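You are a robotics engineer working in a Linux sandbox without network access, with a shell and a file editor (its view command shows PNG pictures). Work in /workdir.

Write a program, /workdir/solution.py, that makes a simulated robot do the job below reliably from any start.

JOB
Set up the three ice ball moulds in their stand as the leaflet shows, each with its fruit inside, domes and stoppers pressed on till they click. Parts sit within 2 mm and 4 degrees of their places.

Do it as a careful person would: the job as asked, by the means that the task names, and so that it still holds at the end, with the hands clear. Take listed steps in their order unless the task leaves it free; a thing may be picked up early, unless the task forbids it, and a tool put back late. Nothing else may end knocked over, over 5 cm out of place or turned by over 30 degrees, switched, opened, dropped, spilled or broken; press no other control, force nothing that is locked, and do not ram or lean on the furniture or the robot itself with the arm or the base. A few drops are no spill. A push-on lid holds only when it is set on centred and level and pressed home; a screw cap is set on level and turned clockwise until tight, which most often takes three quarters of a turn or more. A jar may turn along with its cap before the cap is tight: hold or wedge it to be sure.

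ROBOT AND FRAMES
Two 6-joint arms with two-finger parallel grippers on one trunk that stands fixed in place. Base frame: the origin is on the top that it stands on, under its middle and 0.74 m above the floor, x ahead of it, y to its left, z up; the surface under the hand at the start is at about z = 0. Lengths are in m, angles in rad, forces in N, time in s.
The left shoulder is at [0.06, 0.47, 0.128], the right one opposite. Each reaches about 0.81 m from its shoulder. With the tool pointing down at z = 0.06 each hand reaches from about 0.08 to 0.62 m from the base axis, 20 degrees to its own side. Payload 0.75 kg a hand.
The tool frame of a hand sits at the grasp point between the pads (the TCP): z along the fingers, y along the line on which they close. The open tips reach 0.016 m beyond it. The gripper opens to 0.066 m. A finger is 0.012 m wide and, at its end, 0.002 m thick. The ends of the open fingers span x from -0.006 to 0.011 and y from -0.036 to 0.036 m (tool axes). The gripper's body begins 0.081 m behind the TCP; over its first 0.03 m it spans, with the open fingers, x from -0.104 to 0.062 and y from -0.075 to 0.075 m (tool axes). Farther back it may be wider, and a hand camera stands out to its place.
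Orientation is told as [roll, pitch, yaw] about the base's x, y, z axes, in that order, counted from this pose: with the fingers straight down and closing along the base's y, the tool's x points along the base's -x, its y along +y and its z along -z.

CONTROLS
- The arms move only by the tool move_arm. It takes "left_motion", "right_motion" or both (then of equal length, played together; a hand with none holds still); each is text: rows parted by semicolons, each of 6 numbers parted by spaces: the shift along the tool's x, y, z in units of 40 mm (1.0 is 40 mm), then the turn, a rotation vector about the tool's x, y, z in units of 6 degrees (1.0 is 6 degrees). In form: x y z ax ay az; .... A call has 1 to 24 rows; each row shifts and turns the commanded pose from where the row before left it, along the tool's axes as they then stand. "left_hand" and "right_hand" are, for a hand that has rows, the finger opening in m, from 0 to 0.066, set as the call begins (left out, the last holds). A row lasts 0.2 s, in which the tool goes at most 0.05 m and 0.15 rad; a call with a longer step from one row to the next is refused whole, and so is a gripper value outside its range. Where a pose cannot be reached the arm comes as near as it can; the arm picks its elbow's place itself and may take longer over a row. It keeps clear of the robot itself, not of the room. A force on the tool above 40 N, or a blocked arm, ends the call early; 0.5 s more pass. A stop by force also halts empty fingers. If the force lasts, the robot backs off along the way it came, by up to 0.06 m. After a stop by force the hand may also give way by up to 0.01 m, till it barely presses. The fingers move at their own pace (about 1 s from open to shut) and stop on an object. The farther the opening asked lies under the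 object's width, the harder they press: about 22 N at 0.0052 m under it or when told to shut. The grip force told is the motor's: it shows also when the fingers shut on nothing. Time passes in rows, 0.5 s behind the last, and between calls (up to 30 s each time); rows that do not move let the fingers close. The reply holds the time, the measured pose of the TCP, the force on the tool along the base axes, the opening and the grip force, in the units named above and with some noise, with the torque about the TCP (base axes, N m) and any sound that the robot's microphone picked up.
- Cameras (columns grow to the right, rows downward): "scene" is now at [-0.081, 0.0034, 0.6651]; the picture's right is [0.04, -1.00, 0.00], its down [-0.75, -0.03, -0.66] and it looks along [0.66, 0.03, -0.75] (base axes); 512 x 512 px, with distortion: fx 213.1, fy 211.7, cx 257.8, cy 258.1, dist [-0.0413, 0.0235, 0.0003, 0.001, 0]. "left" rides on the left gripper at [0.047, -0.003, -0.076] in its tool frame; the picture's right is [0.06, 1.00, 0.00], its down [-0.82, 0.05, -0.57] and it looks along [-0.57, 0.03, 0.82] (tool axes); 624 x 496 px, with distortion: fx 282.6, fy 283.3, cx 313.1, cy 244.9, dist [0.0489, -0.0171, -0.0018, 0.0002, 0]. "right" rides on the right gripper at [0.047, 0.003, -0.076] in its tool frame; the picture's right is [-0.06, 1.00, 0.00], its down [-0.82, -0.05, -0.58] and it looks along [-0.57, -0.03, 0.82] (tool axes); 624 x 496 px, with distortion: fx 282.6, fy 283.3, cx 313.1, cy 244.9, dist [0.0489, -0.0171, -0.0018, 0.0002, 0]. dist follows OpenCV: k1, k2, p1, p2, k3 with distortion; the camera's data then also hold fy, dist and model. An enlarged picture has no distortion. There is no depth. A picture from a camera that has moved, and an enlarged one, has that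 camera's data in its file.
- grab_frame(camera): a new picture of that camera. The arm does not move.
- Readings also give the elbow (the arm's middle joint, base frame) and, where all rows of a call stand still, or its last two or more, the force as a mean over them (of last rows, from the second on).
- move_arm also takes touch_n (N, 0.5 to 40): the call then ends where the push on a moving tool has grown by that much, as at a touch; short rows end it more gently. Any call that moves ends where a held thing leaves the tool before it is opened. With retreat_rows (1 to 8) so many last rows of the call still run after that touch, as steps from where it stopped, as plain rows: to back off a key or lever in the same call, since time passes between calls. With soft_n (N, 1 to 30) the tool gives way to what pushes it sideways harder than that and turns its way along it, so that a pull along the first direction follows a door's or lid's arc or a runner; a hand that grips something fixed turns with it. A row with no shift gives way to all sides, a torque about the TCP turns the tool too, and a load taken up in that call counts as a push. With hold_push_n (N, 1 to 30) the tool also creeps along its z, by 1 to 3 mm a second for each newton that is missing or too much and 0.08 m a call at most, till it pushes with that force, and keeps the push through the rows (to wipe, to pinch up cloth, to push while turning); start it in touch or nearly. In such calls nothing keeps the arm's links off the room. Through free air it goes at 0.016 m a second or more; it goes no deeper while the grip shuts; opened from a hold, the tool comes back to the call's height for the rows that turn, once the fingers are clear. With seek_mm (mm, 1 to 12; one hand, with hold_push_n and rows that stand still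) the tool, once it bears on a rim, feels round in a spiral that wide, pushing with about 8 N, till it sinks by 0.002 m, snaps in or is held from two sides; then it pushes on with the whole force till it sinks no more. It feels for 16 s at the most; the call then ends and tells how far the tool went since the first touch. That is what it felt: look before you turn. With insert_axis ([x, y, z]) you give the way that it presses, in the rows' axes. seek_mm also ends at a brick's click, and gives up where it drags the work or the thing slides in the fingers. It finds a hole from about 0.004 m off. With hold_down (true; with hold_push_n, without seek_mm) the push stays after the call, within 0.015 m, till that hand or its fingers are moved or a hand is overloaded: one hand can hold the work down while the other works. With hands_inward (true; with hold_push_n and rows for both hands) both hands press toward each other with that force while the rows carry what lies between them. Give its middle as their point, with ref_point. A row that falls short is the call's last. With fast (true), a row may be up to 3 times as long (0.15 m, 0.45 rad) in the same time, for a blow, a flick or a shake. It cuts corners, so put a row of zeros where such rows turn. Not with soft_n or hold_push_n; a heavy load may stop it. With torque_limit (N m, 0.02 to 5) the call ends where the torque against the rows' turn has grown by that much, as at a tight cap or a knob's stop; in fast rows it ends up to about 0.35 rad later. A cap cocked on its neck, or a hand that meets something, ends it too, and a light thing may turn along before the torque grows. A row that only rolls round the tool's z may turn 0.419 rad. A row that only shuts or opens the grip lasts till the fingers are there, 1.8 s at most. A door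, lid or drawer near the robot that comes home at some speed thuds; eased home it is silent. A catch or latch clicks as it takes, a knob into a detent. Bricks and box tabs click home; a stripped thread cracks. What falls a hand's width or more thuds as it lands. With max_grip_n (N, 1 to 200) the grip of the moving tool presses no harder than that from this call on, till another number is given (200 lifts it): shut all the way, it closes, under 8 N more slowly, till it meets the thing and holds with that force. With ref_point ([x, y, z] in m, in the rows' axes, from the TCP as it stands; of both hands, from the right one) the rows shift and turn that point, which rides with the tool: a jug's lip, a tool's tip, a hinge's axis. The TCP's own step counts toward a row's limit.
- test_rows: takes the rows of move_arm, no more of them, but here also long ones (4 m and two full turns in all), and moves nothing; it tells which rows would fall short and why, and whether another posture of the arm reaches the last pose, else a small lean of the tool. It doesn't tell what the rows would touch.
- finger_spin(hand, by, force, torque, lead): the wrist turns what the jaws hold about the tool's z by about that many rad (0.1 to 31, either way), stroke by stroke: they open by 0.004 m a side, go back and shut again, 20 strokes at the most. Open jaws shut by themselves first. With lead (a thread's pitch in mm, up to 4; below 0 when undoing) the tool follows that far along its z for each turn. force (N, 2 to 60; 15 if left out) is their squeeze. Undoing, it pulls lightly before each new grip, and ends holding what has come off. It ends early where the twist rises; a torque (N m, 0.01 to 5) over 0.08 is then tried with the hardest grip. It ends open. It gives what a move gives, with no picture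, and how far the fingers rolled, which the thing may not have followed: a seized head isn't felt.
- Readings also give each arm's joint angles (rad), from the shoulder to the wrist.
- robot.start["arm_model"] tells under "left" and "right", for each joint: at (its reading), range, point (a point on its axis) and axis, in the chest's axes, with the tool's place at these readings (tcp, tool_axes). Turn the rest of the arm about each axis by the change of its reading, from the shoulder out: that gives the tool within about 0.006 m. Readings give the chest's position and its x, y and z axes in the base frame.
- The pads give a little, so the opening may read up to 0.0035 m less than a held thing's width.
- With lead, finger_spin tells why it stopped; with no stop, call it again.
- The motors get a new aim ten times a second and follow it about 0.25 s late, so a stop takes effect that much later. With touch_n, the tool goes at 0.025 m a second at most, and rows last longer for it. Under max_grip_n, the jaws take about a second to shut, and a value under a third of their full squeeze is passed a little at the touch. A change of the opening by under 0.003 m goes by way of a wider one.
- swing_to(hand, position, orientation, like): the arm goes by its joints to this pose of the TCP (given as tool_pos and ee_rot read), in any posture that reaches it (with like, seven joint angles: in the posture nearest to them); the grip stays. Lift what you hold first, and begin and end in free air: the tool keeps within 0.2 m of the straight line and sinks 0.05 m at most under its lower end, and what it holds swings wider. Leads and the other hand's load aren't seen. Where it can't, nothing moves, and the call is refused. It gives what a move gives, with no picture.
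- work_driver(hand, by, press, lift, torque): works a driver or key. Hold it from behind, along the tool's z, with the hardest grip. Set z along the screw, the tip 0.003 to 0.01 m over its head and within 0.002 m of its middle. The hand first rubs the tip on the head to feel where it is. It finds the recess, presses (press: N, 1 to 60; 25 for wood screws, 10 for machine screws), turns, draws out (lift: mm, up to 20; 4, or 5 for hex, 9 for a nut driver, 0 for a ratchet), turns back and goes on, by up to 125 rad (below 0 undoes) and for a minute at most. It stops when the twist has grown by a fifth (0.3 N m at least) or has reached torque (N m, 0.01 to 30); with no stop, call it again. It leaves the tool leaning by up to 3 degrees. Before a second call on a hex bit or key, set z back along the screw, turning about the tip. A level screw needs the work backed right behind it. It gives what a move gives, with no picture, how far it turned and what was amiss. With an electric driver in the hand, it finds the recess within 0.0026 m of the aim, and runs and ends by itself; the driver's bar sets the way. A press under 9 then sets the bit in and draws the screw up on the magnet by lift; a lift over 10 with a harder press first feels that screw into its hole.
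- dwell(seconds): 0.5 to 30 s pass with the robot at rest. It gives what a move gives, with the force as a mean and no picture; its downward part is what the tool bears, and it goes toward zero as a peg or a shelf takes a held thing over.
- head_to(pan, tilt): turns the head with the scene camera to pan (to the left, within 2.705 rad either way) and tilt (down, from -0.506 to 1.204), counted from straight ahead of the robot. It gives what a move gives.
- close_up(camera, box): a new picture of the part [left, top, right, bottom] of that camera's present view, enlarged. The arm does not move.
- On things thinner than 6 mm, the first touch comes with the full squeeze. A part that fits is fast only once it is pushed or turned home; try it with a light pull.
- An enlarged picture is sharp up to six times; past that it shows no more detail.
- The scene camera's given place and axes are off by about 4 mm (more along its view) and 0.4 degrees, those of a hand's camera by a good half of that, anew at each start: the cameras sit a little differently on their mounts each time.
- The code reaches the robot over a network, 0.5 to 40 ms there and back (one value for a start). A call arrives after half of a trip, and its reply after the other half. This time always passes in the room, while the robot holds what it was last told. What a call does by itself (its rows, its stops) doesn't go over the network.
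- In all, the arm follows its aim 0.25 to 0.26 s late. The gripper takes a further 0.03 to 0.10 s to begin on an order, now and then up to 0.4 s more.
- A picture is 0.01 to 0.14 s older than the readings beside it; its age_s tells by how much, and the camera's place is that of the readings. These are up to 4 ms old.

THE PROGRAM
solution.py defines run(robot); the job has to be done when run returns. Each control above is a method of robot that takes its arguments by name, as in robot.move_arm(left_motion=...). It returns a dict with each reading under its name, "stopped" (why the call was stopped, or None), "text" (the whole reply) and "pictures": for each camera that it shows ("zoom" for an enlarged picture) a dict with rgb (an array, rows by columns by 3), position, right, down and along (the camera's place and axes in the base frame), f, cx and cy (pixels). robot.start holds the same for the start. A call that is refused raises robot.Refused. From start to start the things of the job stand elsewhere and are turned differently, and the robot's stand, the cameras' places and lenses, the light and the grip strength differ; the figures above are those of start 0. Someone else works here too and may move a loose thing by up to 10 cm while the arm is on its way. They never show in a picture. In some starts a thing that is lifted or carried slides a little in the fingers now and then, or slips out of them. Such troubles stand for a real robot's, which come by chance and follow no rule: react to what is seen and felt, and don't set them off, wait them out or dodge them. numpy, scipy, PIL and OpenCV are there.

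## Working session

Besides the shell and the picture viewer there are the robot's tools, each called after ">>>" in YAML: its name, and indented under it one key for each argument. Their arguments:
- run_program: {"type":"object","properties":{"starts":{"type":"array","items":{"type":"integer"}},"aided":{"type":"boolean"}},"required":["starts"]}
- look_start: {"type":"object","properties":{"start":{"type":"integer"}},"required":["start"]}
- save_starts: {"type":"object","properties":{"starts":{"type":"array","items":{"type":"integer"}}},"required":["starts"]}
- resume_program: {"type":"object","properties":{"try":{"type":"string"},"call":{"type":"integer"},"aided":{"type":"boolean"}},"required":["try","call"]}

Start 0 reads:
time: 0.0
left_tool_pos: [0.3404, 0.2418, 0.2118]
left_ee_rot: [0.011, 0.01, -0.003]
left_ft_force: [0.7, -0.4, 0.1]
left_moment: [-0.04, -0.01, 0.01]
left_gripper_width: 0.0663
left_gripper_force: 0.1
left_joint angles: [0.682, 0.017, 0.0, 1.604, 0.0, 1.534, 0.679]
left_elbow: [0.1095, 0.4289, 0.4269]
right_tool_pos: [0.2762, -0.0828, 0.2614]
right_ee_rot: [-0.014, 0.009, 0.004]
right_ft_force: [0.1, 0.1, -0.2]
right_moment: [-0.01, -0.01, 0.0]
right_gripper_width: 0.066
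right_gripper_force: 0.0
right_joint angles: [1.061, 0.335, 0.0, 1.004, 0.002, 1.82, 1.056]
right_elbow: [0.1363, -0.3362, 0.3931]
chest position: [-0.0001, 0.0, 0.128]
chest axes: [[1.0, 0.0, 0.0], [0.0, 1.0, 0.0], [0.0, 0.0, 1.0]]
head pan, tilt: [0.042, 0.848]
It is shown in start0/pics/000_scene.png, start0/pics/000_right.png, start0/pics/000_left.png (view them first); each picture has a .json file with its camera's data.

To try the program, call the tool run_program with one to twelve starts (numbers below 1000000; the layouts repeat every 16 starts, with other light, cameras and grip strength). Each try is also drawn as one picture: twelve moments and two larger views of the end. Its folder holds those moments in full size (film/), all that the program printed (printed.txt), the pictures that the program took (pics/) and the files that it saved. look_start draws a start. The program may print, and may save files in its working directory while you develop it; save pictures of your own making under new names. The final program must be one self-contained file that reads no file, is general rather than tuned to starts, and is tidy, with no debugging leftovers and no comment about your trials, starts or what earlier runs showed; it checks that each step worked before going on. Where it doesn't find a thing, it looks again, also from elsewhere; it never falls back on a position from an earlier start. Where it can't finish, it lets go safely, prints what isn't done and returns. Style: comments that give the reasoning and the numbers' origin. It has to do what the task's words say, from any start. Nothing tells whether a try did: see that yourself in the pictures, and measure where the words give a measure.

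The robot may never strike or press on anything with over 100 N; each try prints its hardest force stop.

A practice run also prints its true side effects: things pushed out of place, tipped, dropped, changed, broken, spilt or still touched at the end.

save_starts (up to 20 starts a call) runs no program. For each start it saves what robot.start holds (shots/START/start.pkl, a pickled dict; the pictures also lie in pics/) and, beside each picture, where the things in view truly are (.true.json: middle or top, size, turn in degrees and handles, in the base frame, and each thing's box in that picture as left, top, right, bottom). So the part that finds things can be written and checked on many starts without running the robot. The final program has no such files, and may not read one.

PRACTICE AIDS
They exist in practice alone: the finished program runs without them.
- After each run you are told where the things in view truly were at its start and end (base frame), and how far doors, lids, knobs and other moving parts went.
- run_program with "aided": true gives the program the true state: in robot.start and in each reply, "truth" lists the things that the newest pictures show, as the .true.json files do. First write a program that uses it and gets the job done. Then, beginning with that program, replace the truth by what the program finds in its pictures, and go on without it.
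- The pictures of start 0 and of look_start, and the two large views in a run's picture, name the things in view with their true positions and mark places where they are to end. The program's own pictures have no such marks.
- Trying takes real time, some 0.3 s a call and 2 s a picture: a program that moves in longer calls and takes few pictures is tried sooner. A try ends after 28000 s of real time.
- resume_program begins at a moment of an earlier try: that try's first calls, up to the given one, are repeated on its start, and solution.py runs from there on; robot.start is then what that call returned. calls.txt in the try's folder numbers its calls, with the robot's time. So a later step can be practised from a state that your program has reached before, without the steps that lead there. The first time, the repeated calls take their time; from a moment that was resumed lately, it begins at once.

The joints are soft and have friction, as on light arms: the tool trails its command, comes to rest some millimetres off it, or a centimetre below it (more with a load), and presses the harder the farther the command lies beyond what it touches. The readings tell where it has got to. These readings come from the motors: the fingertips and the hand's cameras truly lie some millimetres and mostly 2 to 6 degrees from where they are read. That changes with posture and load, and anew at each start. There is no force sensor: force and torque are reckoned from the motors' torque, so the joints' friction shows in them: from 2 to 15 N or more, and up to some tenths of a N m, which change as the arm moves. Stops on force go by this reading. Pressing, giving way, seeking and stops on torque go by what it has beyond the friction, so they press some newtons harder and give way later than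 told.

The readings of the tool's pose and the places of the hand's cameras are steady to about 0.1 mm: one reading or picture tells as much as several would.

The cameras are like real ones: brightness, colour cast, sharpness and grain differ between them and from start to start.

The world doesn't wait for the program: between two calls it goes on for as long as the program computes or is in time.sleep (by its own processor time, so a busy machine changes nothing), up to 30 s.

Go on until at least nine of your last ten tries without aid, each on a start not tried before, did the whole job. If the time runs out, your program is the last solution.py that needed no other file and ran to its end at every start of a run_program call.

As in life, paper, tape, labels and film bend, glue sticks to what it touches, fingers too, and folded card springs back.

```bash
cd /workdir; ls -laR . | head -50; cat start0/pics/*.json; nproc; free -g; python3 -c "import cv2, scipy, numpy; print(cv2.__version__, scipy.__version__, numpy.__version__)"; pip list 2>/dev/null
```

```text
.:
total 16
drwxr-xr-x  4 agent agent 4096 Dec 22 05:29 .
drwxr-xr-x 22 root  root  4096 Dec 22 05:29 ..
drwxr-xr-x  2 agent agent 4096 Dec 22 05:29 pics
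drwxr-xr-x  3 agent agent 4096 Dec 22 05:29 start0

./pics:
total 8
drwxr-xr-x 2 agent agent 4096 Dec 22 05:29 .
drwxr-xr-x 4 agent agent 4096 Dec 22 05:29 ..

./start0:
total 12
drwxr-xr-x 3 agent agent 4096 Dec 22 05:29 .
drwxr-xr-x 4 agent agent 4096 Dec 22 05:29 ..
drwxr-xr-x 2 agent agent 4096 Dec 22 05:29 pics

./start0/pics:
total 1152
drwxr-xr-x 2 agent agent   4096 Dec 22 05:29 .
drwxr-xr-x 3 agent agent   4096 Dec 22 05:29 ..
-rw-r--r-- 1 agent agent    276 Jan  1  1970 000_left.json
-rw-r--r-- 1 agent agent 375373 Jan  1  1970 000_left.png
-rw-r--r-- 1 agent agent    278 Jan  1  1970 000_right.json
-rw-r--r-- 1 agent agent 414588 Jan  1  1970 000_right.png
-rw-r--r-- 1 agent agent    274 Jan  1  1970 000_scene.json
-rw-r--r-- 1 agent agent 363477 Jan  1  1970 000_scene.png
{"position": [0.2937, 0.2386, 0.2868], "right": [-0.0568, 0.9983, 0.0106], "down": [0.8233, 0.0407, 0.5662], "along": [0.5648, 0.0409, -0.8242], "f": 282.6, "cx": 313.1, "cy": 244.9, "fy": 283.3, "dist": [0.0489, -0.0171, -0.0018, 0.0002, 0], "model": "radial", "age_s": 0.02}{"position": [0.2294, -0.0798, 0.338], "right": [0.0563, 0.9983, -0.0138], "down": [0.8214, -0.0384, 0.569], "along": [0.5675, -0.0434, -0.8222], "f": 282.6, "cx": 313.1, "cy": 244.9, "fy": 283.3, "dist": [0.0489, -0.0171, -0.0018, 0.0002, 0], "model": "radial", "age_s": 0.031}{"position": [-0.081, 0.0034, 0.6651], "right": [0.042, -0.9991, 0.0], "down": [-0.7495, -0.0315, -0.6612], "along": [0.6606, 0.0278, -0.7502], "f": 213.1, "cx": 257.8, "cy": 258.1, "fy": 211.7, "dist": [-0.0413, 0.0235, 0.0003, 0.001, 0], "model": "radial", "age_s": 0.018}2
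               total        used        free      shared  buff/cache   available
Mem:               3           0           3           0           0           3
Swap:              0           0           0
4.12.0 1.16.1 2.3.5
```

View /workdir/start0/pics/000_scene.png

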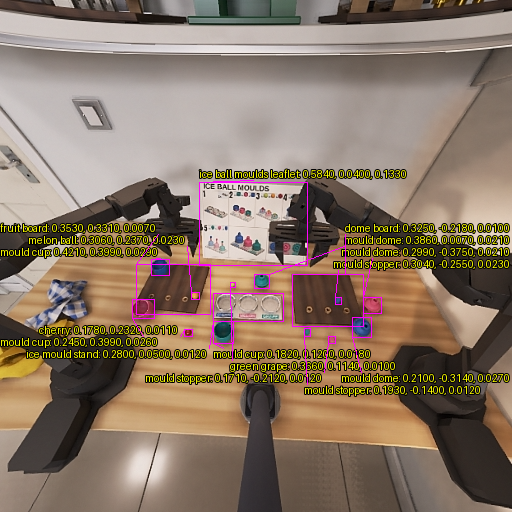

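View /workdir/start0/pics/000_right.png

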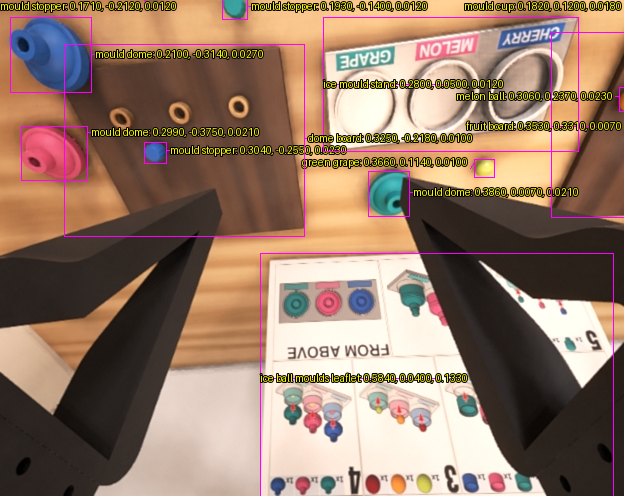

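View /workdir/start0/pics/000_left.png

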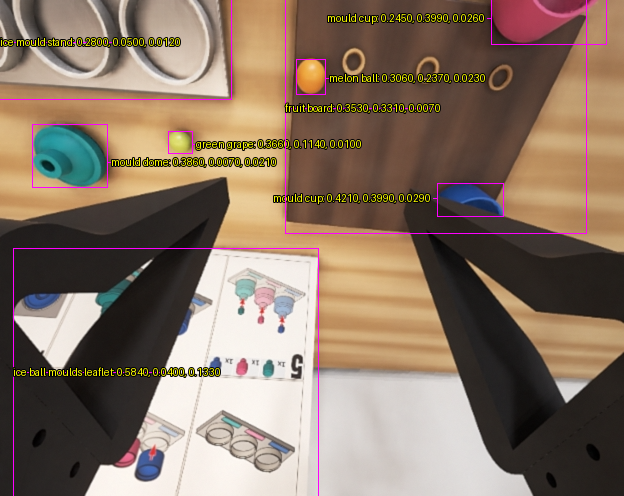

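>>> save_starts:
  starts: [0,1,2,3,4,5,6,7,8,9,10,11,12,13,14,15]

```text
shots/0: start.pkl, pics/000_scene.true.json, pics/000_right.true.json, pics/000_left.true.json
shots/1: start.pkl, pics/000_scene.true.json, pics/000_right.true.json, pics/000_left.true.json
shots/2: start.pkl, pics/000_scene.true.json, pics/000_right.true.json, pics/000_left.true.json
shots/3: start.pkl, pics/000_scene.true.json, pics/000_right.true.json, pics/000_left.true.json
shots/4: start.pkl, pics/000_scene.true.json, pics/000_right.true.json, pics/000_left.true.json
shots/5: start.pkl, pics/000_scene.true.json, pics/000_right.true.json, pics/000_left.true.json
shots/6: start.pkl, pics/000_scene.true.json, pics/000_right.true.json, pics/000_left.true.json
shots/7: start.pkl, pics/000_scene.true.json, pics/000_right.true.json, pics/000_left.true.json
shots/8: start.pkl, pics/000_scene.true.json, pics/000_right.true.json, pics/000_left.true.json
shots/9: start.pkl, pics/000_scene.true.json, pics/000_right.true.json, pics/000_left.true.json
shots/10: start.pkl, pics/000_scene.true.json, pics/000_right.true.json, pics/000_left.true.json
shots/11: start.pkl, pics/000_scene.true.json, pics/000_right.true.json, pics/000_left.true.json
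shots/12: start.pkl, pics/000_scene.true.json, pics/000_right.true.json, pics/000_left.true.json
shots/13: start.pkl, pics/000_scene.true.json, pics/000_right.true.json, pics/000_left.true.json
shots/14: start.pkl, pics/000_scene.true.json, pics/000_right.true.json, pics/000_left.true.json
shots/15: start.pkl, pics/000_scene.true.json, pics/000_right.true.json, pics/000_left.true.json
```

>>> look_start:
  start: 1

```text
time: 0.0
left_tool_pos: [0.3376, 0.0983, 0.2101]
left_ee_rot: [0.012, 0.009, -0.003]
left_ft_force: [-1.3, 0.0, 0.4]
left_moment: [0.0, 0.01, 0.03]
left_gripper_width: 0.0661
left_gripper_force: 0.0
left_joint angles: [0.929, 0.386, 0.0, 1.098, 0.0, 1.674, 0.925]
left_elbow: [0.1623, 0.3332, 0.3857]
right_tool_pos: [0.3018, -0.182, 0.2769]
right_ee_rot: [-0.01, 0.012, 0.005]
right_ft_force: [0.9, 0.5, -0.2]
right_moment: [0.0, 0.03, 0.0]
right_gripper_width: 0.0662
right_gripper_force: 0.2
right_joint angles: [0.871, 0.084, 0.0, 1.304, 0.003, 1.77, 0.866]
right_elbow: [0.1131, -0.4044, 0.4225]
chest position: [0.0002, 0.0002, 0.1279]
chest axes: [[1.0, 0.0, 0.0], [0.0, 1.0, 0.0], [0.0, 0.0, 1.0]]
head pan, tilt: [0.04, 0.915]
pictures: runs/002_start1/pics/000_scene.png, runs/002_start1/pics/000_right.png, runs/002_start1/pics/000_left.png
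```

View /workdir/runs/002_start1/pics/000_scene.png

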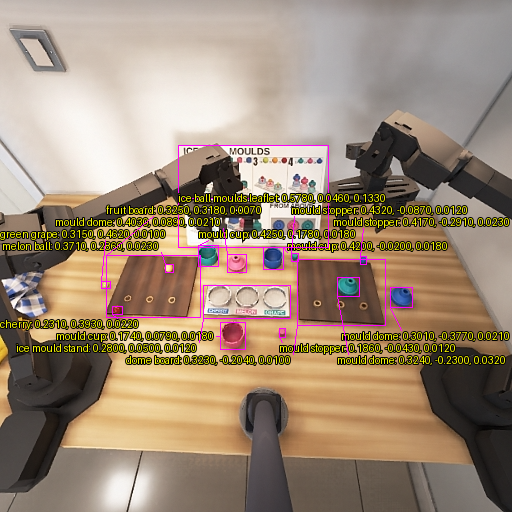

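```bash
cd /workdir; mkdir -p dev view; cat > dev/mont.py <<'E'
import pickle, numpy as np, cv2, json
for g in range(2):
    ims=[]
    for s in range(g*8,g*8+8):
        d=pickle.load(open(f'shots/{s}/start.pkl','rb'))
        im=d['pictures']['scene']['rgb'][140:380,80:440]
        im=cv2.resize(im,None,fx=2,fy=2,interpolation=cv2.INTER_CUBIC)
        cv2.putText(im,str(s),(5,25),0,1,(255,0,0),2)
        ims.append(im)
    M=np.vstack([np.hstack(ims[i*2:i*2+2]) for i in range(4)])
    cv2.imwrite(f'view/m{g}.png',M[...,::-1])
for s in range(16):
    t=json.load(open(f'shots/{s}/pics/000_scene.true.json'))['things']
    d=pickle.load(open(f'shots/{s}/start.pkl','rb'))
    print('start',s,d['left_tool_pos'],d['right_tool_pos'],d['head pan, tilt'],d['pictures']['scene']['position'],d['pictures']['scene']['f'],d['pictures']['left']['f'],d['arm_model']['left']['point'][1])
    for x in sorted(t,key=lambda x:x['name']): print('   ',x['name'][:18],x['centre'],x['yaw'],x['tilt'], x['size'] if s<3 else '')
E
python3 dev/mont.py
```

```text
start 0 [0.3404, 0.2418, 0.2118] [0.2762, -0.0828, 0.2614] [0.042, 0.848] [-0.081   0.0034  0.6651] 213.1 282.6 [0.06, 0.47, 0.0]
    cherry [0.178, 0.232, 0.011] -111.0 0 [0.022, 0.022, 0.022]
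    dome board [0.325, -0.218, 0.01] -90.0 0 [0.222, 0.2, 0.02]
    fruit board [0.353, 0.331, 0.007] -93.0 0 [0.222, 0.2, 0.014]
    green grape [0.366, 0.114, 0.01] -134.0 0 [0.02, 0.02, 0.02]
    ice ball moulds le [0.584, 0.04, 0.133] -93.0 0 [0.42, 0.193, 0.265]
    ice mould stand [0.28, 0.05, 0.012] -90.0 0 [0.232, 0.094, 0.024]
    melon ball [0.306, 0.237, 0.023] 162.0 0 [0.024, 0.024, 0.024]
    mould cup [0.421, 0.399, 0.029] -146.0 0 [0.057, 0.057, 0.036]
    mould cup [0.245, 0.399, 0.026] -146.0 21 [0.057, 0.057, 0.036]
    mould cup [0.182, 0.12, 0.018] 166.0 0 [0.057, 0.057, 0.036]
    mould dome [0.21, -0.314, 0.027] -20.0 17 [0.057, 0.057, 0.041]
    mould dome [0.299, -0.375, 0.021] -9.0 0 [0.057, 0.057, 0.041]
    mould dome [0.386, 0.007, 0.021] 32.0 0 [0.057, 0.057, 0.041]
    mould stopper [0.304, -0.255, 0.023] 77.0 0 [0.018, 0.018, 0.023]
    mould stopper [0.171, -0.212, 0.012] -44.0 0 [0.018, 0.018, 0.023]
    mould stopper [0.193, -0.14, 0.012] 128.0 0 [0.018, 0.018, 0.023]
start 1 [0.3376, 0.0983, 0.2101] [0.3018, -0.182, 0.2769] [0.04, 0.915] [-0.0846  0.003   0.6599] 269.4 282.6 [0.06, 0.47, 0.0]
    cherry [0.231, 0.393, 0.022] 87.0 0 [0.022, 0.022, 0.022]
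    dome board [0.323, -0.204, 0.01] -92.0 0 [0.222, 0.2, 0.02]
    fruit board [0.325, 0.318, 0.007] -90.0 0 [0.222, 0.2, 0.014]
    green grape [0.315, 0.462, 0.01] -151.0 176 [0.02, 0.02, 0.02]
    ice ball moulds le [0.578, 0.046, 0.133] -89.0 0 [0.42, 0.193, 0.265]
    ice mould stand [0.28, 0.05, 0.012] -90.0 0 [0.232, 0.094, 0.024]
    melon ball [0.371, 0.286, 0.023] -85.0 0 [0.024, 0.024, 0.024]
    mould cup [0.42, -0.02, 0.018] 41.0 0 [0.057, 0.057, 0.036]
    mould cup [0.174, 0.079, 0.018] 179.0 0 [0.057, 0.057, 0.036]
    mould cup [0.425, 0.178, 0.018] 73.0 0 [0.057, 0.057, 0.036]
    mould dome [0.301, -0.377, 0.021] 46.0 0 [0.057, 0.057, 0.041]
    mould dome [0.403, 0.089, 0.021] -72.0 0 [0.057, 0.057, 0.041]
    mould dome [0.324, -0.23, 0.032] 173.0 0 [0.057, 0.057, 0.041]
    mould stopper [0.417, -0.291, 0.023] -34.0 0 [0.018, 0.018, 0.023]
    mould stopper [0.186, -0.043, 0.012] 123.0 0 [0.018, 0.018, 0.023]
    mould stopper [0.432, -0.087, 0.012] 162.0 0 [0.018, 0.018, 0.023]
start 2 [0.3307, 0.1209, 0.2104] [0.3308, -0.1214, 0.2107] [0.03, 0.892] [-0.0833  0.0021  0.6616] 219.4 282.6 [0.06, 0.47, 0.0]
    cherry [0.321, 0.343, 0.022] 35.0 0 [0.022, 0.022, 0.022]
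    dome board [0.3, -0.227, 0.01] -97.0 0 [0.222, 0.2, 0.02]
    fruit board [0.325, 0.318, 0.007] -90.0 0 [0.222, 0.2, 0.014]
    green grape [0.191, 0.207, 0.01] 12.0 0 [0.02, 0.02, 0.02]
    ice ball moulds le [0.562, 0.08, 0.133] -89.0 0 [0.42, 0.193, 0.265]
    ice mould stand [0.28, 0.05, 0.012] -90.0 0 [0.232, 0.094, 0.024]
    melon ball [0.315, 0.281, 0.023] -96.0 0 [0.024, 0.024, 0.024]
    mould cup [0.211, 0.279, 0.026] -91.0 18 [0.057, 0.057, 0.036]
    mould cup [0.399, 0.121, 0.018] -32.0 0 [0.057, 0.057, 0.036]
    mould cup [0.413, 0.474, 0.018] 62.0 0 [0.057, 0.057, 0.036]
    mould dome [0.214, -0.322, 0.032] -14.0 0 [0.057, 0.057, 0.041]
    mould dome [0.304, -0.319, 0.032] -144.0 0 [0.057, 0.057, 0.041]
    mould dome [0.183, 0.022, 0.021] -76.0 0 [0.057, 0.057, 0.041]
    mould stopper [0.221, -0.193, 0.023] 82.0 0 [0.018, 0.018, 0.023]
    mould stopper [0.416, -0.275, 0.009] -98.0 90 [0.018, 0.018, 0.023]
    mould stopper [0.447, -0.174, 0.012] -155.0 0 [0.018, 0.018, 0.023]
start 3 [0.3675, 0.1976, 0.2113] [0.3955, -0.4699, 0.2058] [0.105, 0.942] [-0.0865  0.0077  0.6578] 223.1 282.6 [0.06, 0.47, 0.0]
    cherry [0.372, 0.344, 0.022] -123.0 0 
    dome board [0.275, -0.218, 0.01] -90.0 0 
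    fruit board [0.287, 0.338, 0.007] -83.0 0 
    green grape [0.259, 0.223, 0.021] -176.0 0 
    ice ball moulds le [0.54, 0.057, 0.133] -93.0 0 
    ice mould stand [0.23, 0.05, 0.012] -90.0 0 
    melon ball [0.334, 0.178, 0.012] 161.0 0 
    mould cup [0.123, 0.336, 0.018] -70.0 0 
    mould cup [0.2, 0.434, 0.029] 34.0 0 
    mould cup [0.12, 0.242, 0.018] 62.0 0 
    mould dome [0.134, -0.111, 0.021] -103.0 0 
    mould dome [0.349, -0.01, 0.021] 72.0 0 
    mould dome [0.304, -0.379, 0.021] 113.0 0 
    mould stopper [0.3, -0.09, 0.012] -75.0 0 
    mould stopper [0.19, -0.349, 0.012] 32.0 0 
    mould stopper [0.162, -0.23, 0.012] 85.0 0 
start 4 [0.3319, 0.1187, 0.2109] [0.3246, -0.1395, 0.2646] [0.091, 1.189] [-0.1029  0.0051  0.6417] 214.7 282.6 [0.06, 0.47, 0.0]
    cherry [0.39, 0.106, 0.011] 136.0 0 
    dome board [0.315, -0.235, 0.01] -94.0 0 
    fruit board [0.311, 0.318, 0.007] -79.0 0 
    green grape [0.222, 0.291, 0.021] -24.0 0 
    ice ball moulds le [0.605, 0.088, 0.133] -88.0 0 
    ice mould stand [0.28, 0.05, 0.012] -90.0 0 
    melon ball [0.344, 0.262, 0.023] 112.0 0 
    mould cup [0.183, 0.119, 0.018] -15.0 0 
    mould cup [0.44, 0.338, 0.018] -88.0 0 
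    mould cup [0.191, 0.373, 0.027] 70.0 23 
    mould dome [0.428, -0.36, 0.026] -18.0 14 
    mould dome [0.198, -0.311, 0.028] 29.0 23 
    mould dome [0.21, -0.162, 0.029] -16.0 27 
    mould stopper [0.319, -0.215, 0.023] -41.0 0 
    mould stopper [0.436, -0.01, 0.012] -141.0 0 
    mould stopper [0.442, -0.195, 0.012] 34.0 0 
start 5 [0.3243, 0.1387, 0.2665] [0.3235, -0.1395, 0.2106] [0.093, 1.119] [-0.0979  0.0058  0.6459] 272.6 282.6 [0.06, 0.47, 0.0]
    cherry [0.239, 0.36, 0.022] -9.0 0 
    dome board [0.341, -0.239, 0.01] -93.0 0 
    fruit board [0.337, 0.308, 0.007] -93.0 0 
    green grape [0.183, 0.17, 0.01] 103.0 0 
    ice ball moulds le [0.613, 0.082, 0.133] -90.0 0 
    ice mould stand [0.28, 0.05, 0.012] -90.0 0 
    melon ball [0.202, 0.104, 0.012] 73.0 0 
    mould cup [0.207, 0.253, 0.023] -146.0 13 
    mould cup [0.272, 0.473, 0.018] -34.0 0 
    mould cup [0.315, 0.231, 0.029] 144.0 0 
    mould dome [0.4, -0.364, 0.028] -151.0 23 
    mould dome [0.406, -0.237, 0.032] 63.0 0 
    mould dome [0.207, -0.22, 0.021] 64.0 0 
    mould stopper [0.241, -0.11, 0.012] 43.0 0 
    mould stopper [0.193, -0.017, 0.012] 166.0 0 
    mould stopper [0.366, 0.062, 0.012] 79.0 0 
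start 6 [0.3585, 0.3484, 0.3044] [0.2885, -0.0131, 0.2095] [0.112, 1.019] [-0.0913  0.0077  0.6524] 211.9 282.6 [0.06, 0.47, 0.0]
    cherry [0.088, 0.199, 0.011] 27.0 0 
    dome board [0.22, -0.226, 0.01] -84.0 0 
    fruit board [0.228, 0.318, 0.007] -90.0 0 
    green grape [0.27, 0.352, 0.021] -174.0 11 
    ice ball moulds le [0.504, 0.067, 0.133] -89.0 0 
    ice mould stand [0.18, 0.05, 0.012] -90.0 0 
    melon ball [0.245, 0.4, 0.023] -127.0 6 
    mould cup [0.27, 0.475, 0.018] -90.0 0 
    mould cup [0.305, 0.164, 0.018] -16.0 0 
    mould cup [0.098, 0.337, 0.018] -37.0 0 
    mould dome [0.085, -0.293, 0.021] 154.0 0 
    mould dome [0.3, -0.133, 0.032] 44.0 0 
    mould dome [0.103, -0.188, 0.028] 158.0 23 
    mould stopper [0.17, -0.33, 0.023] -96.0 0 
    mould stopper [0.152, -0.249, 0.023] -26.0 0 
    mould stopper [0.342, 0.04, 0.012] 125.0 0 
start 7 [0.326, 0.1343, 0.249] [0.3063, -0.1749, 0.2419] [0.145, 1.105] [-0.0974  0.0091  0.6467] 228.4 282.6 [0.06, 0.47, 0.0]
    cherry [0.256, 0.328, 0.022] 8.0 0 
    dome board [0.325, -0.218, 0.01] -90.0 0 
    fruit board [0.319, 0.311, 0.007] -93.0 0 
    green grape [0.331, 0.472, 0.01] -83.0 0 
    ice ball moulds le [0.583, 0.022, 0.133] -85.0 0 
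    ice mould stand [0.28, 0.05, 0.012] -90.0 0 
    melon ball [0.178, 0.299, 0.012] 101.0 0 
    mould cup [0.339, 0.295, 0.029] -151.0 0 
    mould cup [0.4, 0.067, 0.018] 42.0 0 
    mould cup [0.233, 0.449, 0.024] 145.0 14 
    mould dome [0.411, -0.364, 0.021] 95.0 0 
    mould dome [0.456, -0.279, 0.021] 162.0 0 
    mould dome [0.341, -0.261, 0.032] 41.0 0 
    mould stopper [0.446, -0.123, 0.009] -86.0 90 
    mould stopper [0.356, -0.367, 0.012] -33.0 0 
    mould stopper [0.189, -0.03, 0.012] 32.0 0 
start 8 [0.2867, 0.2076, 0.3169] [0.3502, -0.0429, 0.2093] [0.113, 1.141] [-0.0997  0.0069  0.6445] 236.7 282.6 [0.06, 0.47, 0.0]
    cherry [0.437, 0.437, 0.011] -17.0 18 
    dome board [0.332, -0.244, 0.01] -104.0 0 
    fruit board [0.325, 0.318, 0.007] -90.0 0 
    green grape [0.4, 0.074, 0.01] 167.0 0 
    ice ball moulds le [0.578, 0.034, 0.133] -90.0 0 
    ice mould stand [0.28, 0.05, 0.012] -90.0 0 
    melon ball [0.198, 0.266, 0.012] 62.0 0 
    mould cup [0.19, 0.362, 0.018] -66.0 0 
    mould cup [0.421, 0.266, 0.029] 70.0 0 
    mould cup [0.27, 0.424, 0.029] -92.0 0 
    mould dome [0.212, -0.252, 0.028] -14.0 20 
    mould dome [0.396, -0.042, 0.021] -157.0 0 
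    mould dome [0.394, -0.32, 0.032] 68.0 0 
    mould stopper [0.175, 0.088, 0.012] 149.0 0 
    mould stopper [0.425, -0.116, 0.012] 14.0 180 
    mould stopper [0.428, 0.023, 0.012] 174.0 0 
start 9 [0.3598, 0.211, 0.2111] [0.326, -0.1337, 0.211] [0.028, 1.08] [-0.095   0.0018  0.6483] 225.3 282.6 [0.06, 0.47, 0.0]
    cherry [0.187, 0.202, 0.011] -145.0 174 
    dome board [0.291, -0.232, 0.01] -93.0 0 
    fruit board [0.325, 0.312, 0.007] -90.0 0 
    green grape [0.404, 0.459, 0.01] -17.0 0 
    ice ball moulds le [0.582, 0.054, 0.133] -89.0 0 
    ice mould stand [0.28, 0.05, 0.012] -90.0 0 
    melon ball [0.286, 0.27, 0.023] -61.0 0 
    mould cup [0.202, 0.414, 0.024] -157.0 14 
    mould cup [0.398, 0.13, 0.018] 77.0 0 
    mould cup [0.42, 0.354, 0.029] -114.0 0 
    mould dome [0.354, -0.361, 0.028] 92.0 20 
    mould dome [0.167, -0.336, 0.026] 142.0 15 
    mould dome [0.175, -0.158, 0.027] 54.0 17 
    mould stopper [0.27, -0.137, 0.023] -92.0 0 
    mould stopper [0.45, -0.326, 0.012] 10.0 0 
    mould stopper [0.414, -0.032, 0.012] -90.0 0 
start 10 [0.4097, 0.4131, 0.2428] [0.3524, -0.0277, 0.2093] [0.18, 1.103] [-0.0976  0.0113  0.6468] 267.0 282.6 [0.06, 0.47, 0.0]
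    cherry [0.345, 0.178, 0.011] 77.0 0 
    dome board [0.275, -0.218, 0.01] -90.0 0 
    fruit board [0.275, 0.318, 0.007] -90.0 0 
    green grape [0.358, 0.47, 0.01] 96.0 0 
    ice ball moulds le [0.553, 0.083, 0.133] -92.0 0 
    ice mould stand [0.23, 0.05, 0.012] -90.0 0 
    melon ball [0.175, 0.401, 0.023] -13.0 0 
    mould cup [0.4, 0.343, 0.024] 78.0 13 
    mould cup [0.282, 0.328, 0.029] 26.0 0 
    mould cup [0.136, 0.277, 0.018] 25.0 0 
    mould dome [0.124, -0.194, 0.021] -49.0 0 
    mould dome [0.346, -0.198, 0.032] -87.0 0 
    mould dome [0.375, 0.055, 0.021] -168.0 0 
    mould stopper [0.362, -0.266, 0.023] 136.0 0 
    mould stopper [0.19, -0.26, 0.023] -70.0 0 
    mould stopper [0.122, -0.098, 0.012] 64.0 0 
start 11 [0.2912, 0.2013, 0.286] [0.3384, -0.0969, 0.2104] [0.147, 0.942] [-0.0869  0.0109  0.6579] 202.0 282.6 [0.06, 0.47, 0.0]
    cherry [0.399, 0.408, 0.011] -19.0 0 
    dome board [0.275, -0.218, 0.01] -90.0 0 
    fruit board [0.275, 0.318, 0.007] -90.0 0 
    green grape [0.139, 0.27, 0.01] -71.0 167 
    ice ball moulds le [0.514, 0.045, 0.133] -93.0 0 
    ice mould stand [0.23, 0.05, 0.012] -90.0 0 
    melon ball [0.191, 0.182, 0.012] -174.0 74 
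    mould cup [0.143, 0.349, 0.018] -16.0 0 
    mould cup [0.241, 0.44, 0.026] -141.0 20 
    mould cup [0.35, 0.069, 0.018] 53.0 0 
    mould dome [0.382, -0.325, 0.027] 19.0 16 
    mould dome [0.121, -0.092, 0.021] -146.0 0 
    mould dome [0.275, -0.181, 0.032] -172.0 0 
    mould stopper [0.225, -0.358, 0.012] 41.0 0 
    mould stopper [0.222, -0.115, 0.023] 38.0 0 
    mould stopper [0.294, -0.281, 0.023] -127.0 0 
start 12 [0.3431, 0.0794, 0.2349] [0.3156, -0.158, 0.2493] [0.047, 1.126] [-0.0982  0.0029  0.6454] 232.4 282.6 [0.06, 0.47, 0.0]
    cherry [0.253, 0.404, 0.022] -100.0 0 
    dome board [0.306, -0.256, 0.01] -78.0 0 
    fruit board [0.338, 0.339, 0.007] -88.0 0 
    green grape [0.172, 0.236, 0.01] -168.0 0 
    ice ball moulds le [0.596, 0.063, 0.133] -94.0 0 
    ice mould stand [0.28, 0.05, 0.012] -90.0 0 
    melon ball [0.357, 0.102, 0.012] 89.0 0 
    mould cup [0.431, 0.405, 0.029] 103.0 0 
    mould cup [0.417, 0.254, 0.029] -67.0 0 
    mould cup [0.232, 0.482, 0.018] -113.0 0 
    mould dome [0.202, -0.374, 0.026] 158.0 14 
    mould dome [0.174, -0.065, 0.021] 55.0 0 
    mould dome [0.346, -0.174, 0.032] -95.0 0 
    mould stopper [0.438, -0.334, 0.012] 75.0 0 
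    mould stopper [0.345, -0.387, 0.009] 11.0 90 
    mould stopper [0.43, -0.036, 0.012] -36.0 0 
start 13 [0.2986, 0.1897, 0.2843] [0.3331, -0.1125, 0.2102] [0.01, 1.018] [-0.0908  0.0007  0.6525] 232.9 282.6 [0.06, 0.47, 0.0]
    cherry [0.438, 0.181, 0.011] 179.0 137 
    dome board [0.289, -0.245, 0.01] -92.0 0 
    fruit board [0.35, 0.331, 0.007] -93.0 0 
    green grape [0.299, 0.367, 0.021] 19.0 0 
    ice ball moulds le [0.588, 0.034, 0.133] -86.0 0 
    ice mould stand [0.28, 0.05, 0.012] -90.0 0 
    melon ball [0.259, 0.444, 0.023] 120.0 0 
    mould cup [0.38, 0.241, 0.029] 159.0 0 
    mould cup [0.476, 0.323, 0.023] 33.0 13 
    mould cup [0.39, 0.057, 0.018] 17.0 0 
    mould dome [0.399, -0.382, 0.022] 105.0 5 
    mould dome [0.176, -0.054, 0.021] 177.0 0 
    mould dome [0.207, -0.39, 0.021] 38.0 0 
    mould stopper [0.39, -0.069, 0.012] 79.0 0 
    mould stopper [0.41, -0.217, 0.009] 79.0 90 
    mould stopper [0.291, -0.342, 0.023] -135.0 0 
start 14 [0.3213, 0.1466, 0.2514] [0.3028, -0.1812, 0.2716] [0.075, 1.047] [-0.0929  0.005   0.6505] 229.7 282.6 [0.06, 0.47, 0.0]
    cherry [0.206, 0.241, 0.011] 87.0 0 
    dome board [0.339, -0.211, 0.01] -90.0 0 
    fruit board [0.335, 0.304, 0.007] -86.0 0 
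    green grape [0.355, 0.32, 0.021] 93.0 0 
    ice ball moulds le [0.604, 0.02, 0.133] -89.0 0 
    ice mould stand [0.28, 0.05, 0.012] -90.0 0 
    melon ball [0.175, 0.099, 0.012] 166.0 0 
    mould cup [0.474, 0.317, 0.018] 26.0 0 
    mould cup [0.288, 0.399, 0.029] 2.0 0 
    mould cup [0.399, 0.412, 0.029] -174.0 0 
    mould dome [0.402, -0.332, 0.029] 24.0 25 
    mould dome [0.229, -0.219, 0.029] -37.0 27 
    mould dome [0.401, -0.126, 0.032] 30.0 0 
    mould stopper [0.365, -0.035, 0.012] -10.0 0 
    mould stopper [0.47, -0.247, 0.012] 56.0 0 
    mould stopper [0.177, -0.302, 0.012] 1.0 0 
start 15 [0.3286, 0.128, 0.2336] [0.3121, -0.1642, 0.2521] [-0.01, 1.096] [-0.0961 -0.0007  0.6472] 234.4 282.6 [0.06, 0.47, 0.0]
    cherry [0.296, 0.369, 0.022] -35.0 0 
    dome board [0.335, -0.216, 0.01] -86.0 0 
    fruit board [0.316, 0.315, 0.007] -94.0 0 
    green grape [0.171, 0.194, 0.01] -22.0 0 
    ice ball moulds le [0.602, 0.027, 0.133] -93.0 0 
    ice mould stand [0.28, 0.05, 0.012] -90.0 0 
    melon ball [0.172, 0.125, 0.012] -159.0 0 
    mould cup [0.222, 0.33, 0.029] 171.0 0 
    mould cup [0.318, 0.221, 0.029] -61.0 0 
    mould cup [0.439, 0.444, 0.018] -28.0 0 
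    mould dome [0.345, -0.301, 0.032] 170.0 0 
    mould dome [0.406, -0.115, 0.032] -2.0 0 
    mould dome [0.288, -0.384, 0.021] -5.0 0 
    mould stopper [0.36, 0.02, 0.012] -128.0 0 
    mould stopper [0.206, -0.277, 0.012] 24.0 0 
    mould stopper [0.322, -0.106, 0.023] -124.0 0 
```

View /workdir/view/m0.png

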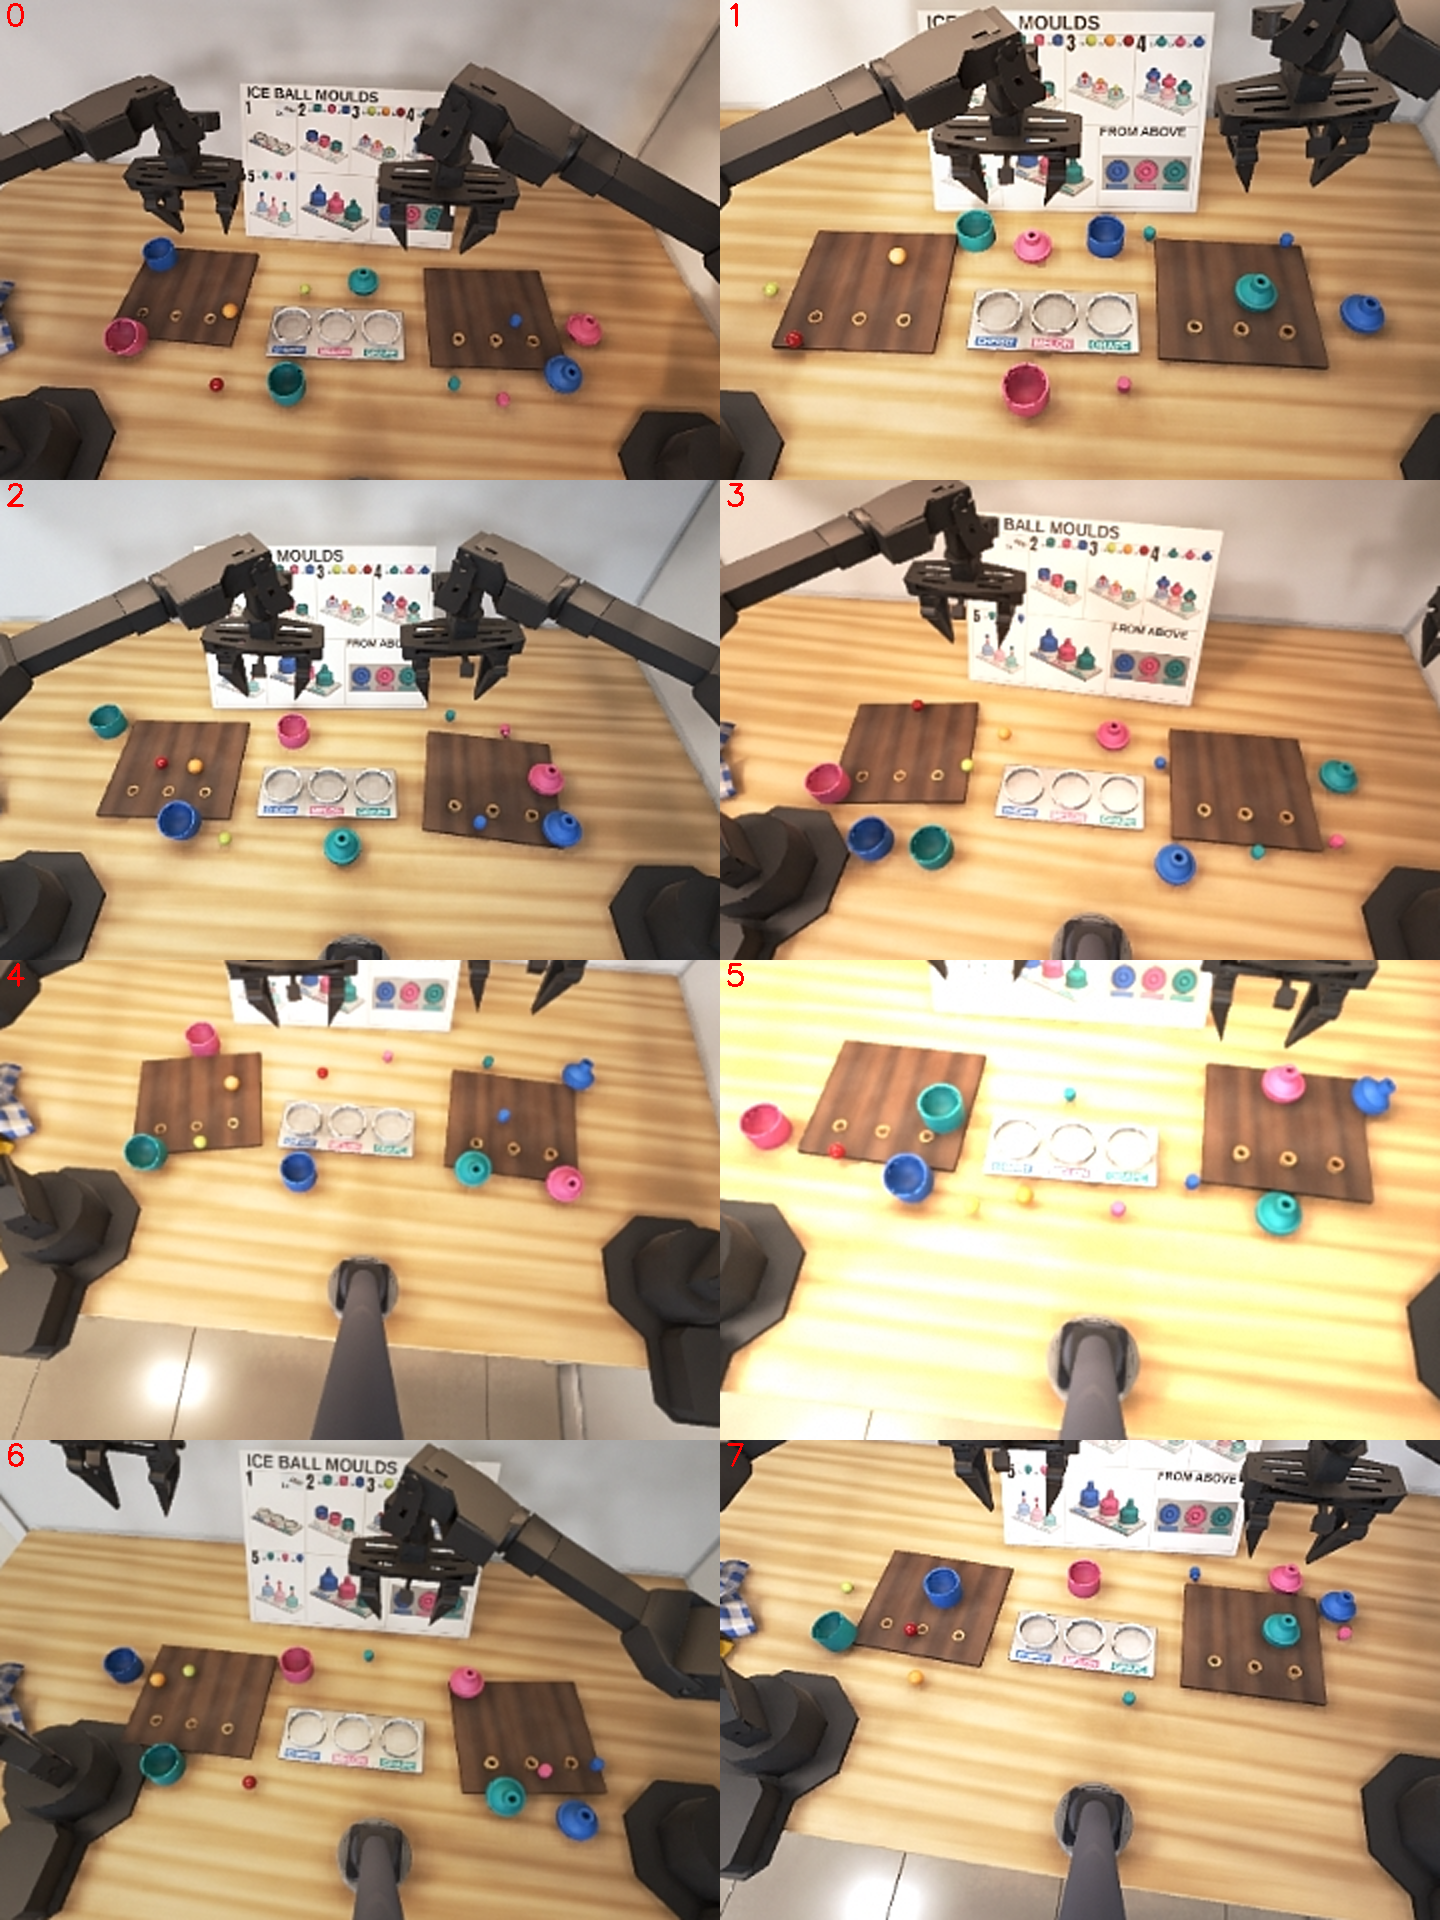

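View /workdir/view/m1.png

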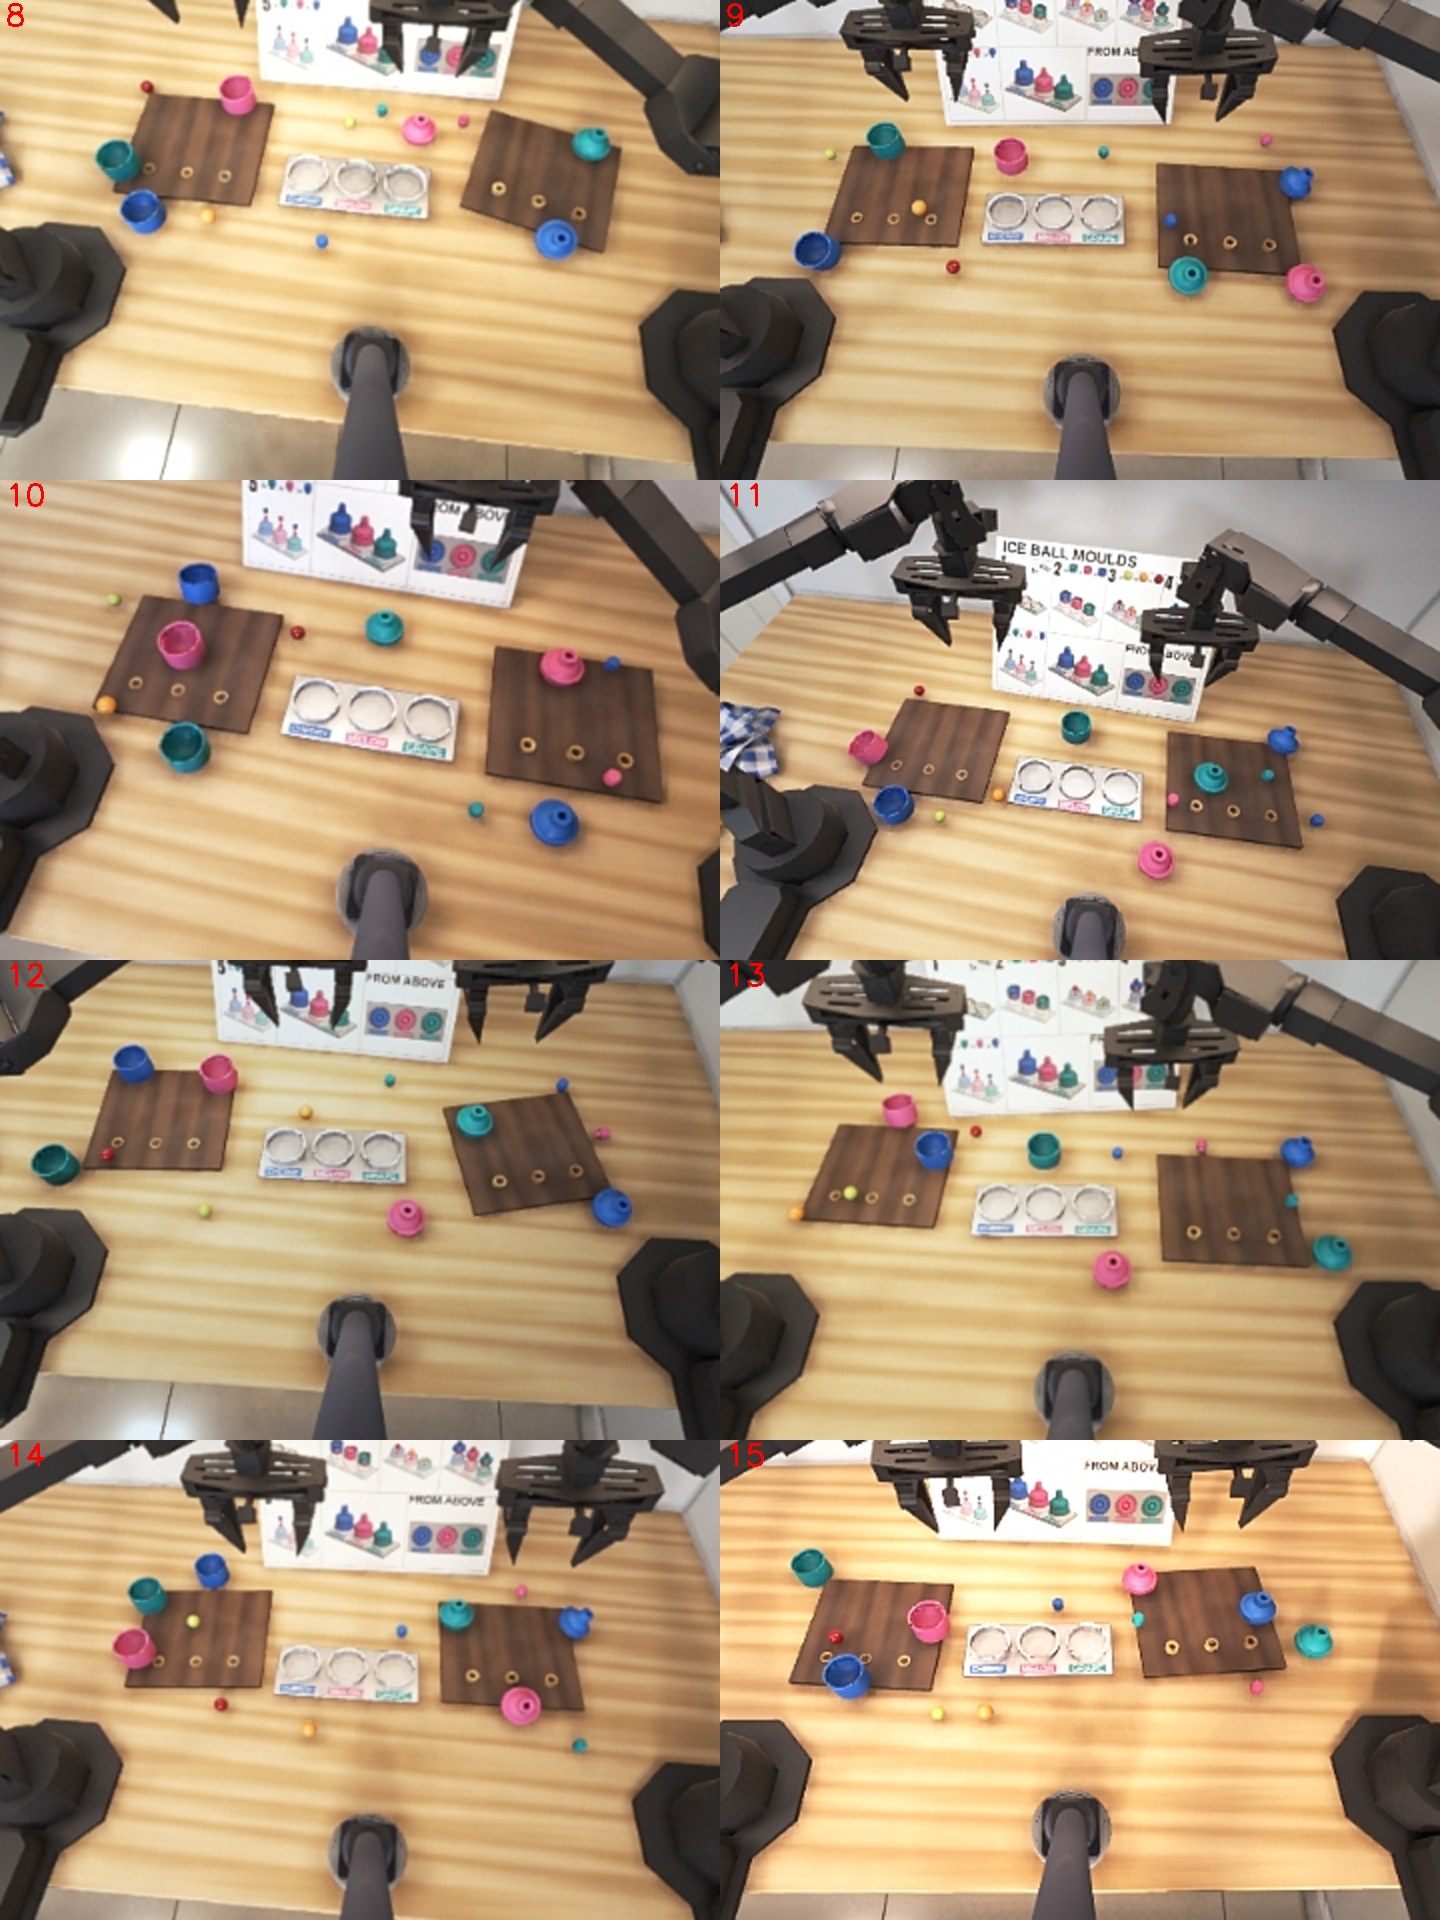

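```bash
cd /workdir; cat > solution.py <<'E'
import numpy as np, os, time, pickle
from scipy.spatial.transform import Rotation as Ro
R0=np.diag([-1.,1,-1])
def pose(r,h):
    return np.array(r[h+'_tool_pos']), Ro.from_euler('xyz',r[h+'_ee_rot']).as_matrix()@R0
def rows(p,R,p1,R1,n=None):
    rv=Ro.from_matrix(R.T@R1).as_rotvec()
    if n is None: n=int(max(1,np.ceil(np.linalg.norm(p1-p)/0.04),np.ceil(np.linalg.norm(rv)/0.13)))
    out=[];Rc=R
    for i in range(n):
        d=Rc.T@(p1-p)/n
        out.append(' '.join('%.5f'%v for v in list(d/0.04)+list(rv/n/np.radians(6))))
        Rc=Rc@Ro.from_rotvec(rv/n).as_matrix()
    return out
def run(robot):
    print(os.getcwd(), os.listdir('.'), __file__ if '__file__' in globals() else None)
    r=robot.start
    print(r.get('truth'))
    pl,Rl=pose(r,'left'); pr,Rr=pose(r,'right')
    t=time.time()
    r=robot.move_arm(left_motion=';'.join(rows(pl,Rl,np.array([.3,.4,.25]),R0,8)),right_motion=';'.join(rows(pr,Rr,np.array([.3,-.4,.25]),R0,8)))
    print(time.time()-t, r['text'], list(r['pictures']), list(r))
    t=time.time()
    r=robot.close_up(camera='scene',box=[195,170,315,290]); print(time.time()-t,r['text'],{k:(v if k!='rgb' else v.shape) for k,v in r['pictures']['zoom'].items()})
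    for b in ([200,180,255,235],[250,180,310,235],[200,215,255,270],[250,215,310,270],[210,270,290,350]):
        r=robot.close_up(camera='scene',box=b)
    # command-vs-measured behaviour
    for i in range(3):
        r=robot.move_arm(left_motion='0 0 0 0 0 0'); print(r['time'],r['left_tool_pos'],r['left_ee_rot'],r['left_ft_force'],list(r['pictures']))
    for i in range(10):
        r=robot.move_arm(left_motion='0.025 0 0 0 0 0'); print(r['time'],r['left_tool_pos'],r['left_ee_rot'],r['left_ft_force'])
    for i in range(10):
        r=robot.move_arm(left_motion='-0.025 0 0 0 0 0'); print(r['time'],r['left_tool_pos'],r['left_ee_rot'],r['left_ft_force'])
    pr,Rr=pose(r,'right')
    r=robot.move_arm(right_motion=';'.join(rows(pr,Rr,np.array([.18,-.175,.06]),R0)))
    r=robot.grab_frame(camera='right')
    r=robot.close_up(camera='right',box=[162,0,462,240])
    pr,Rr=pose(r,'right')
    r=robot.move_arm(right_motion=';'.join(rows(pr,Rr,np.array([.29,-.375,.09]),R0)))
    r=robot.close_up(camera='right',box=[162,50,462,290])
    pl,Rl=pose(r,'left')
    r=robot.move_arm(left_motion=';'.join(rows(pl,Rl,np.array([.18,.12,.08]),R0)))
    r=robot.close_up(camera='left',box=[162,50,462,290])
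    pl,Rl=pose(r,'left')
    r=robot.move_arm(left_motion=';'.join(rows(pl,Rl,np.array([.28,.05,.1]),R0)))
    r=robot.close_up(camera='left',box=[112,0,512,290])
E
```

```text
(no output)
```

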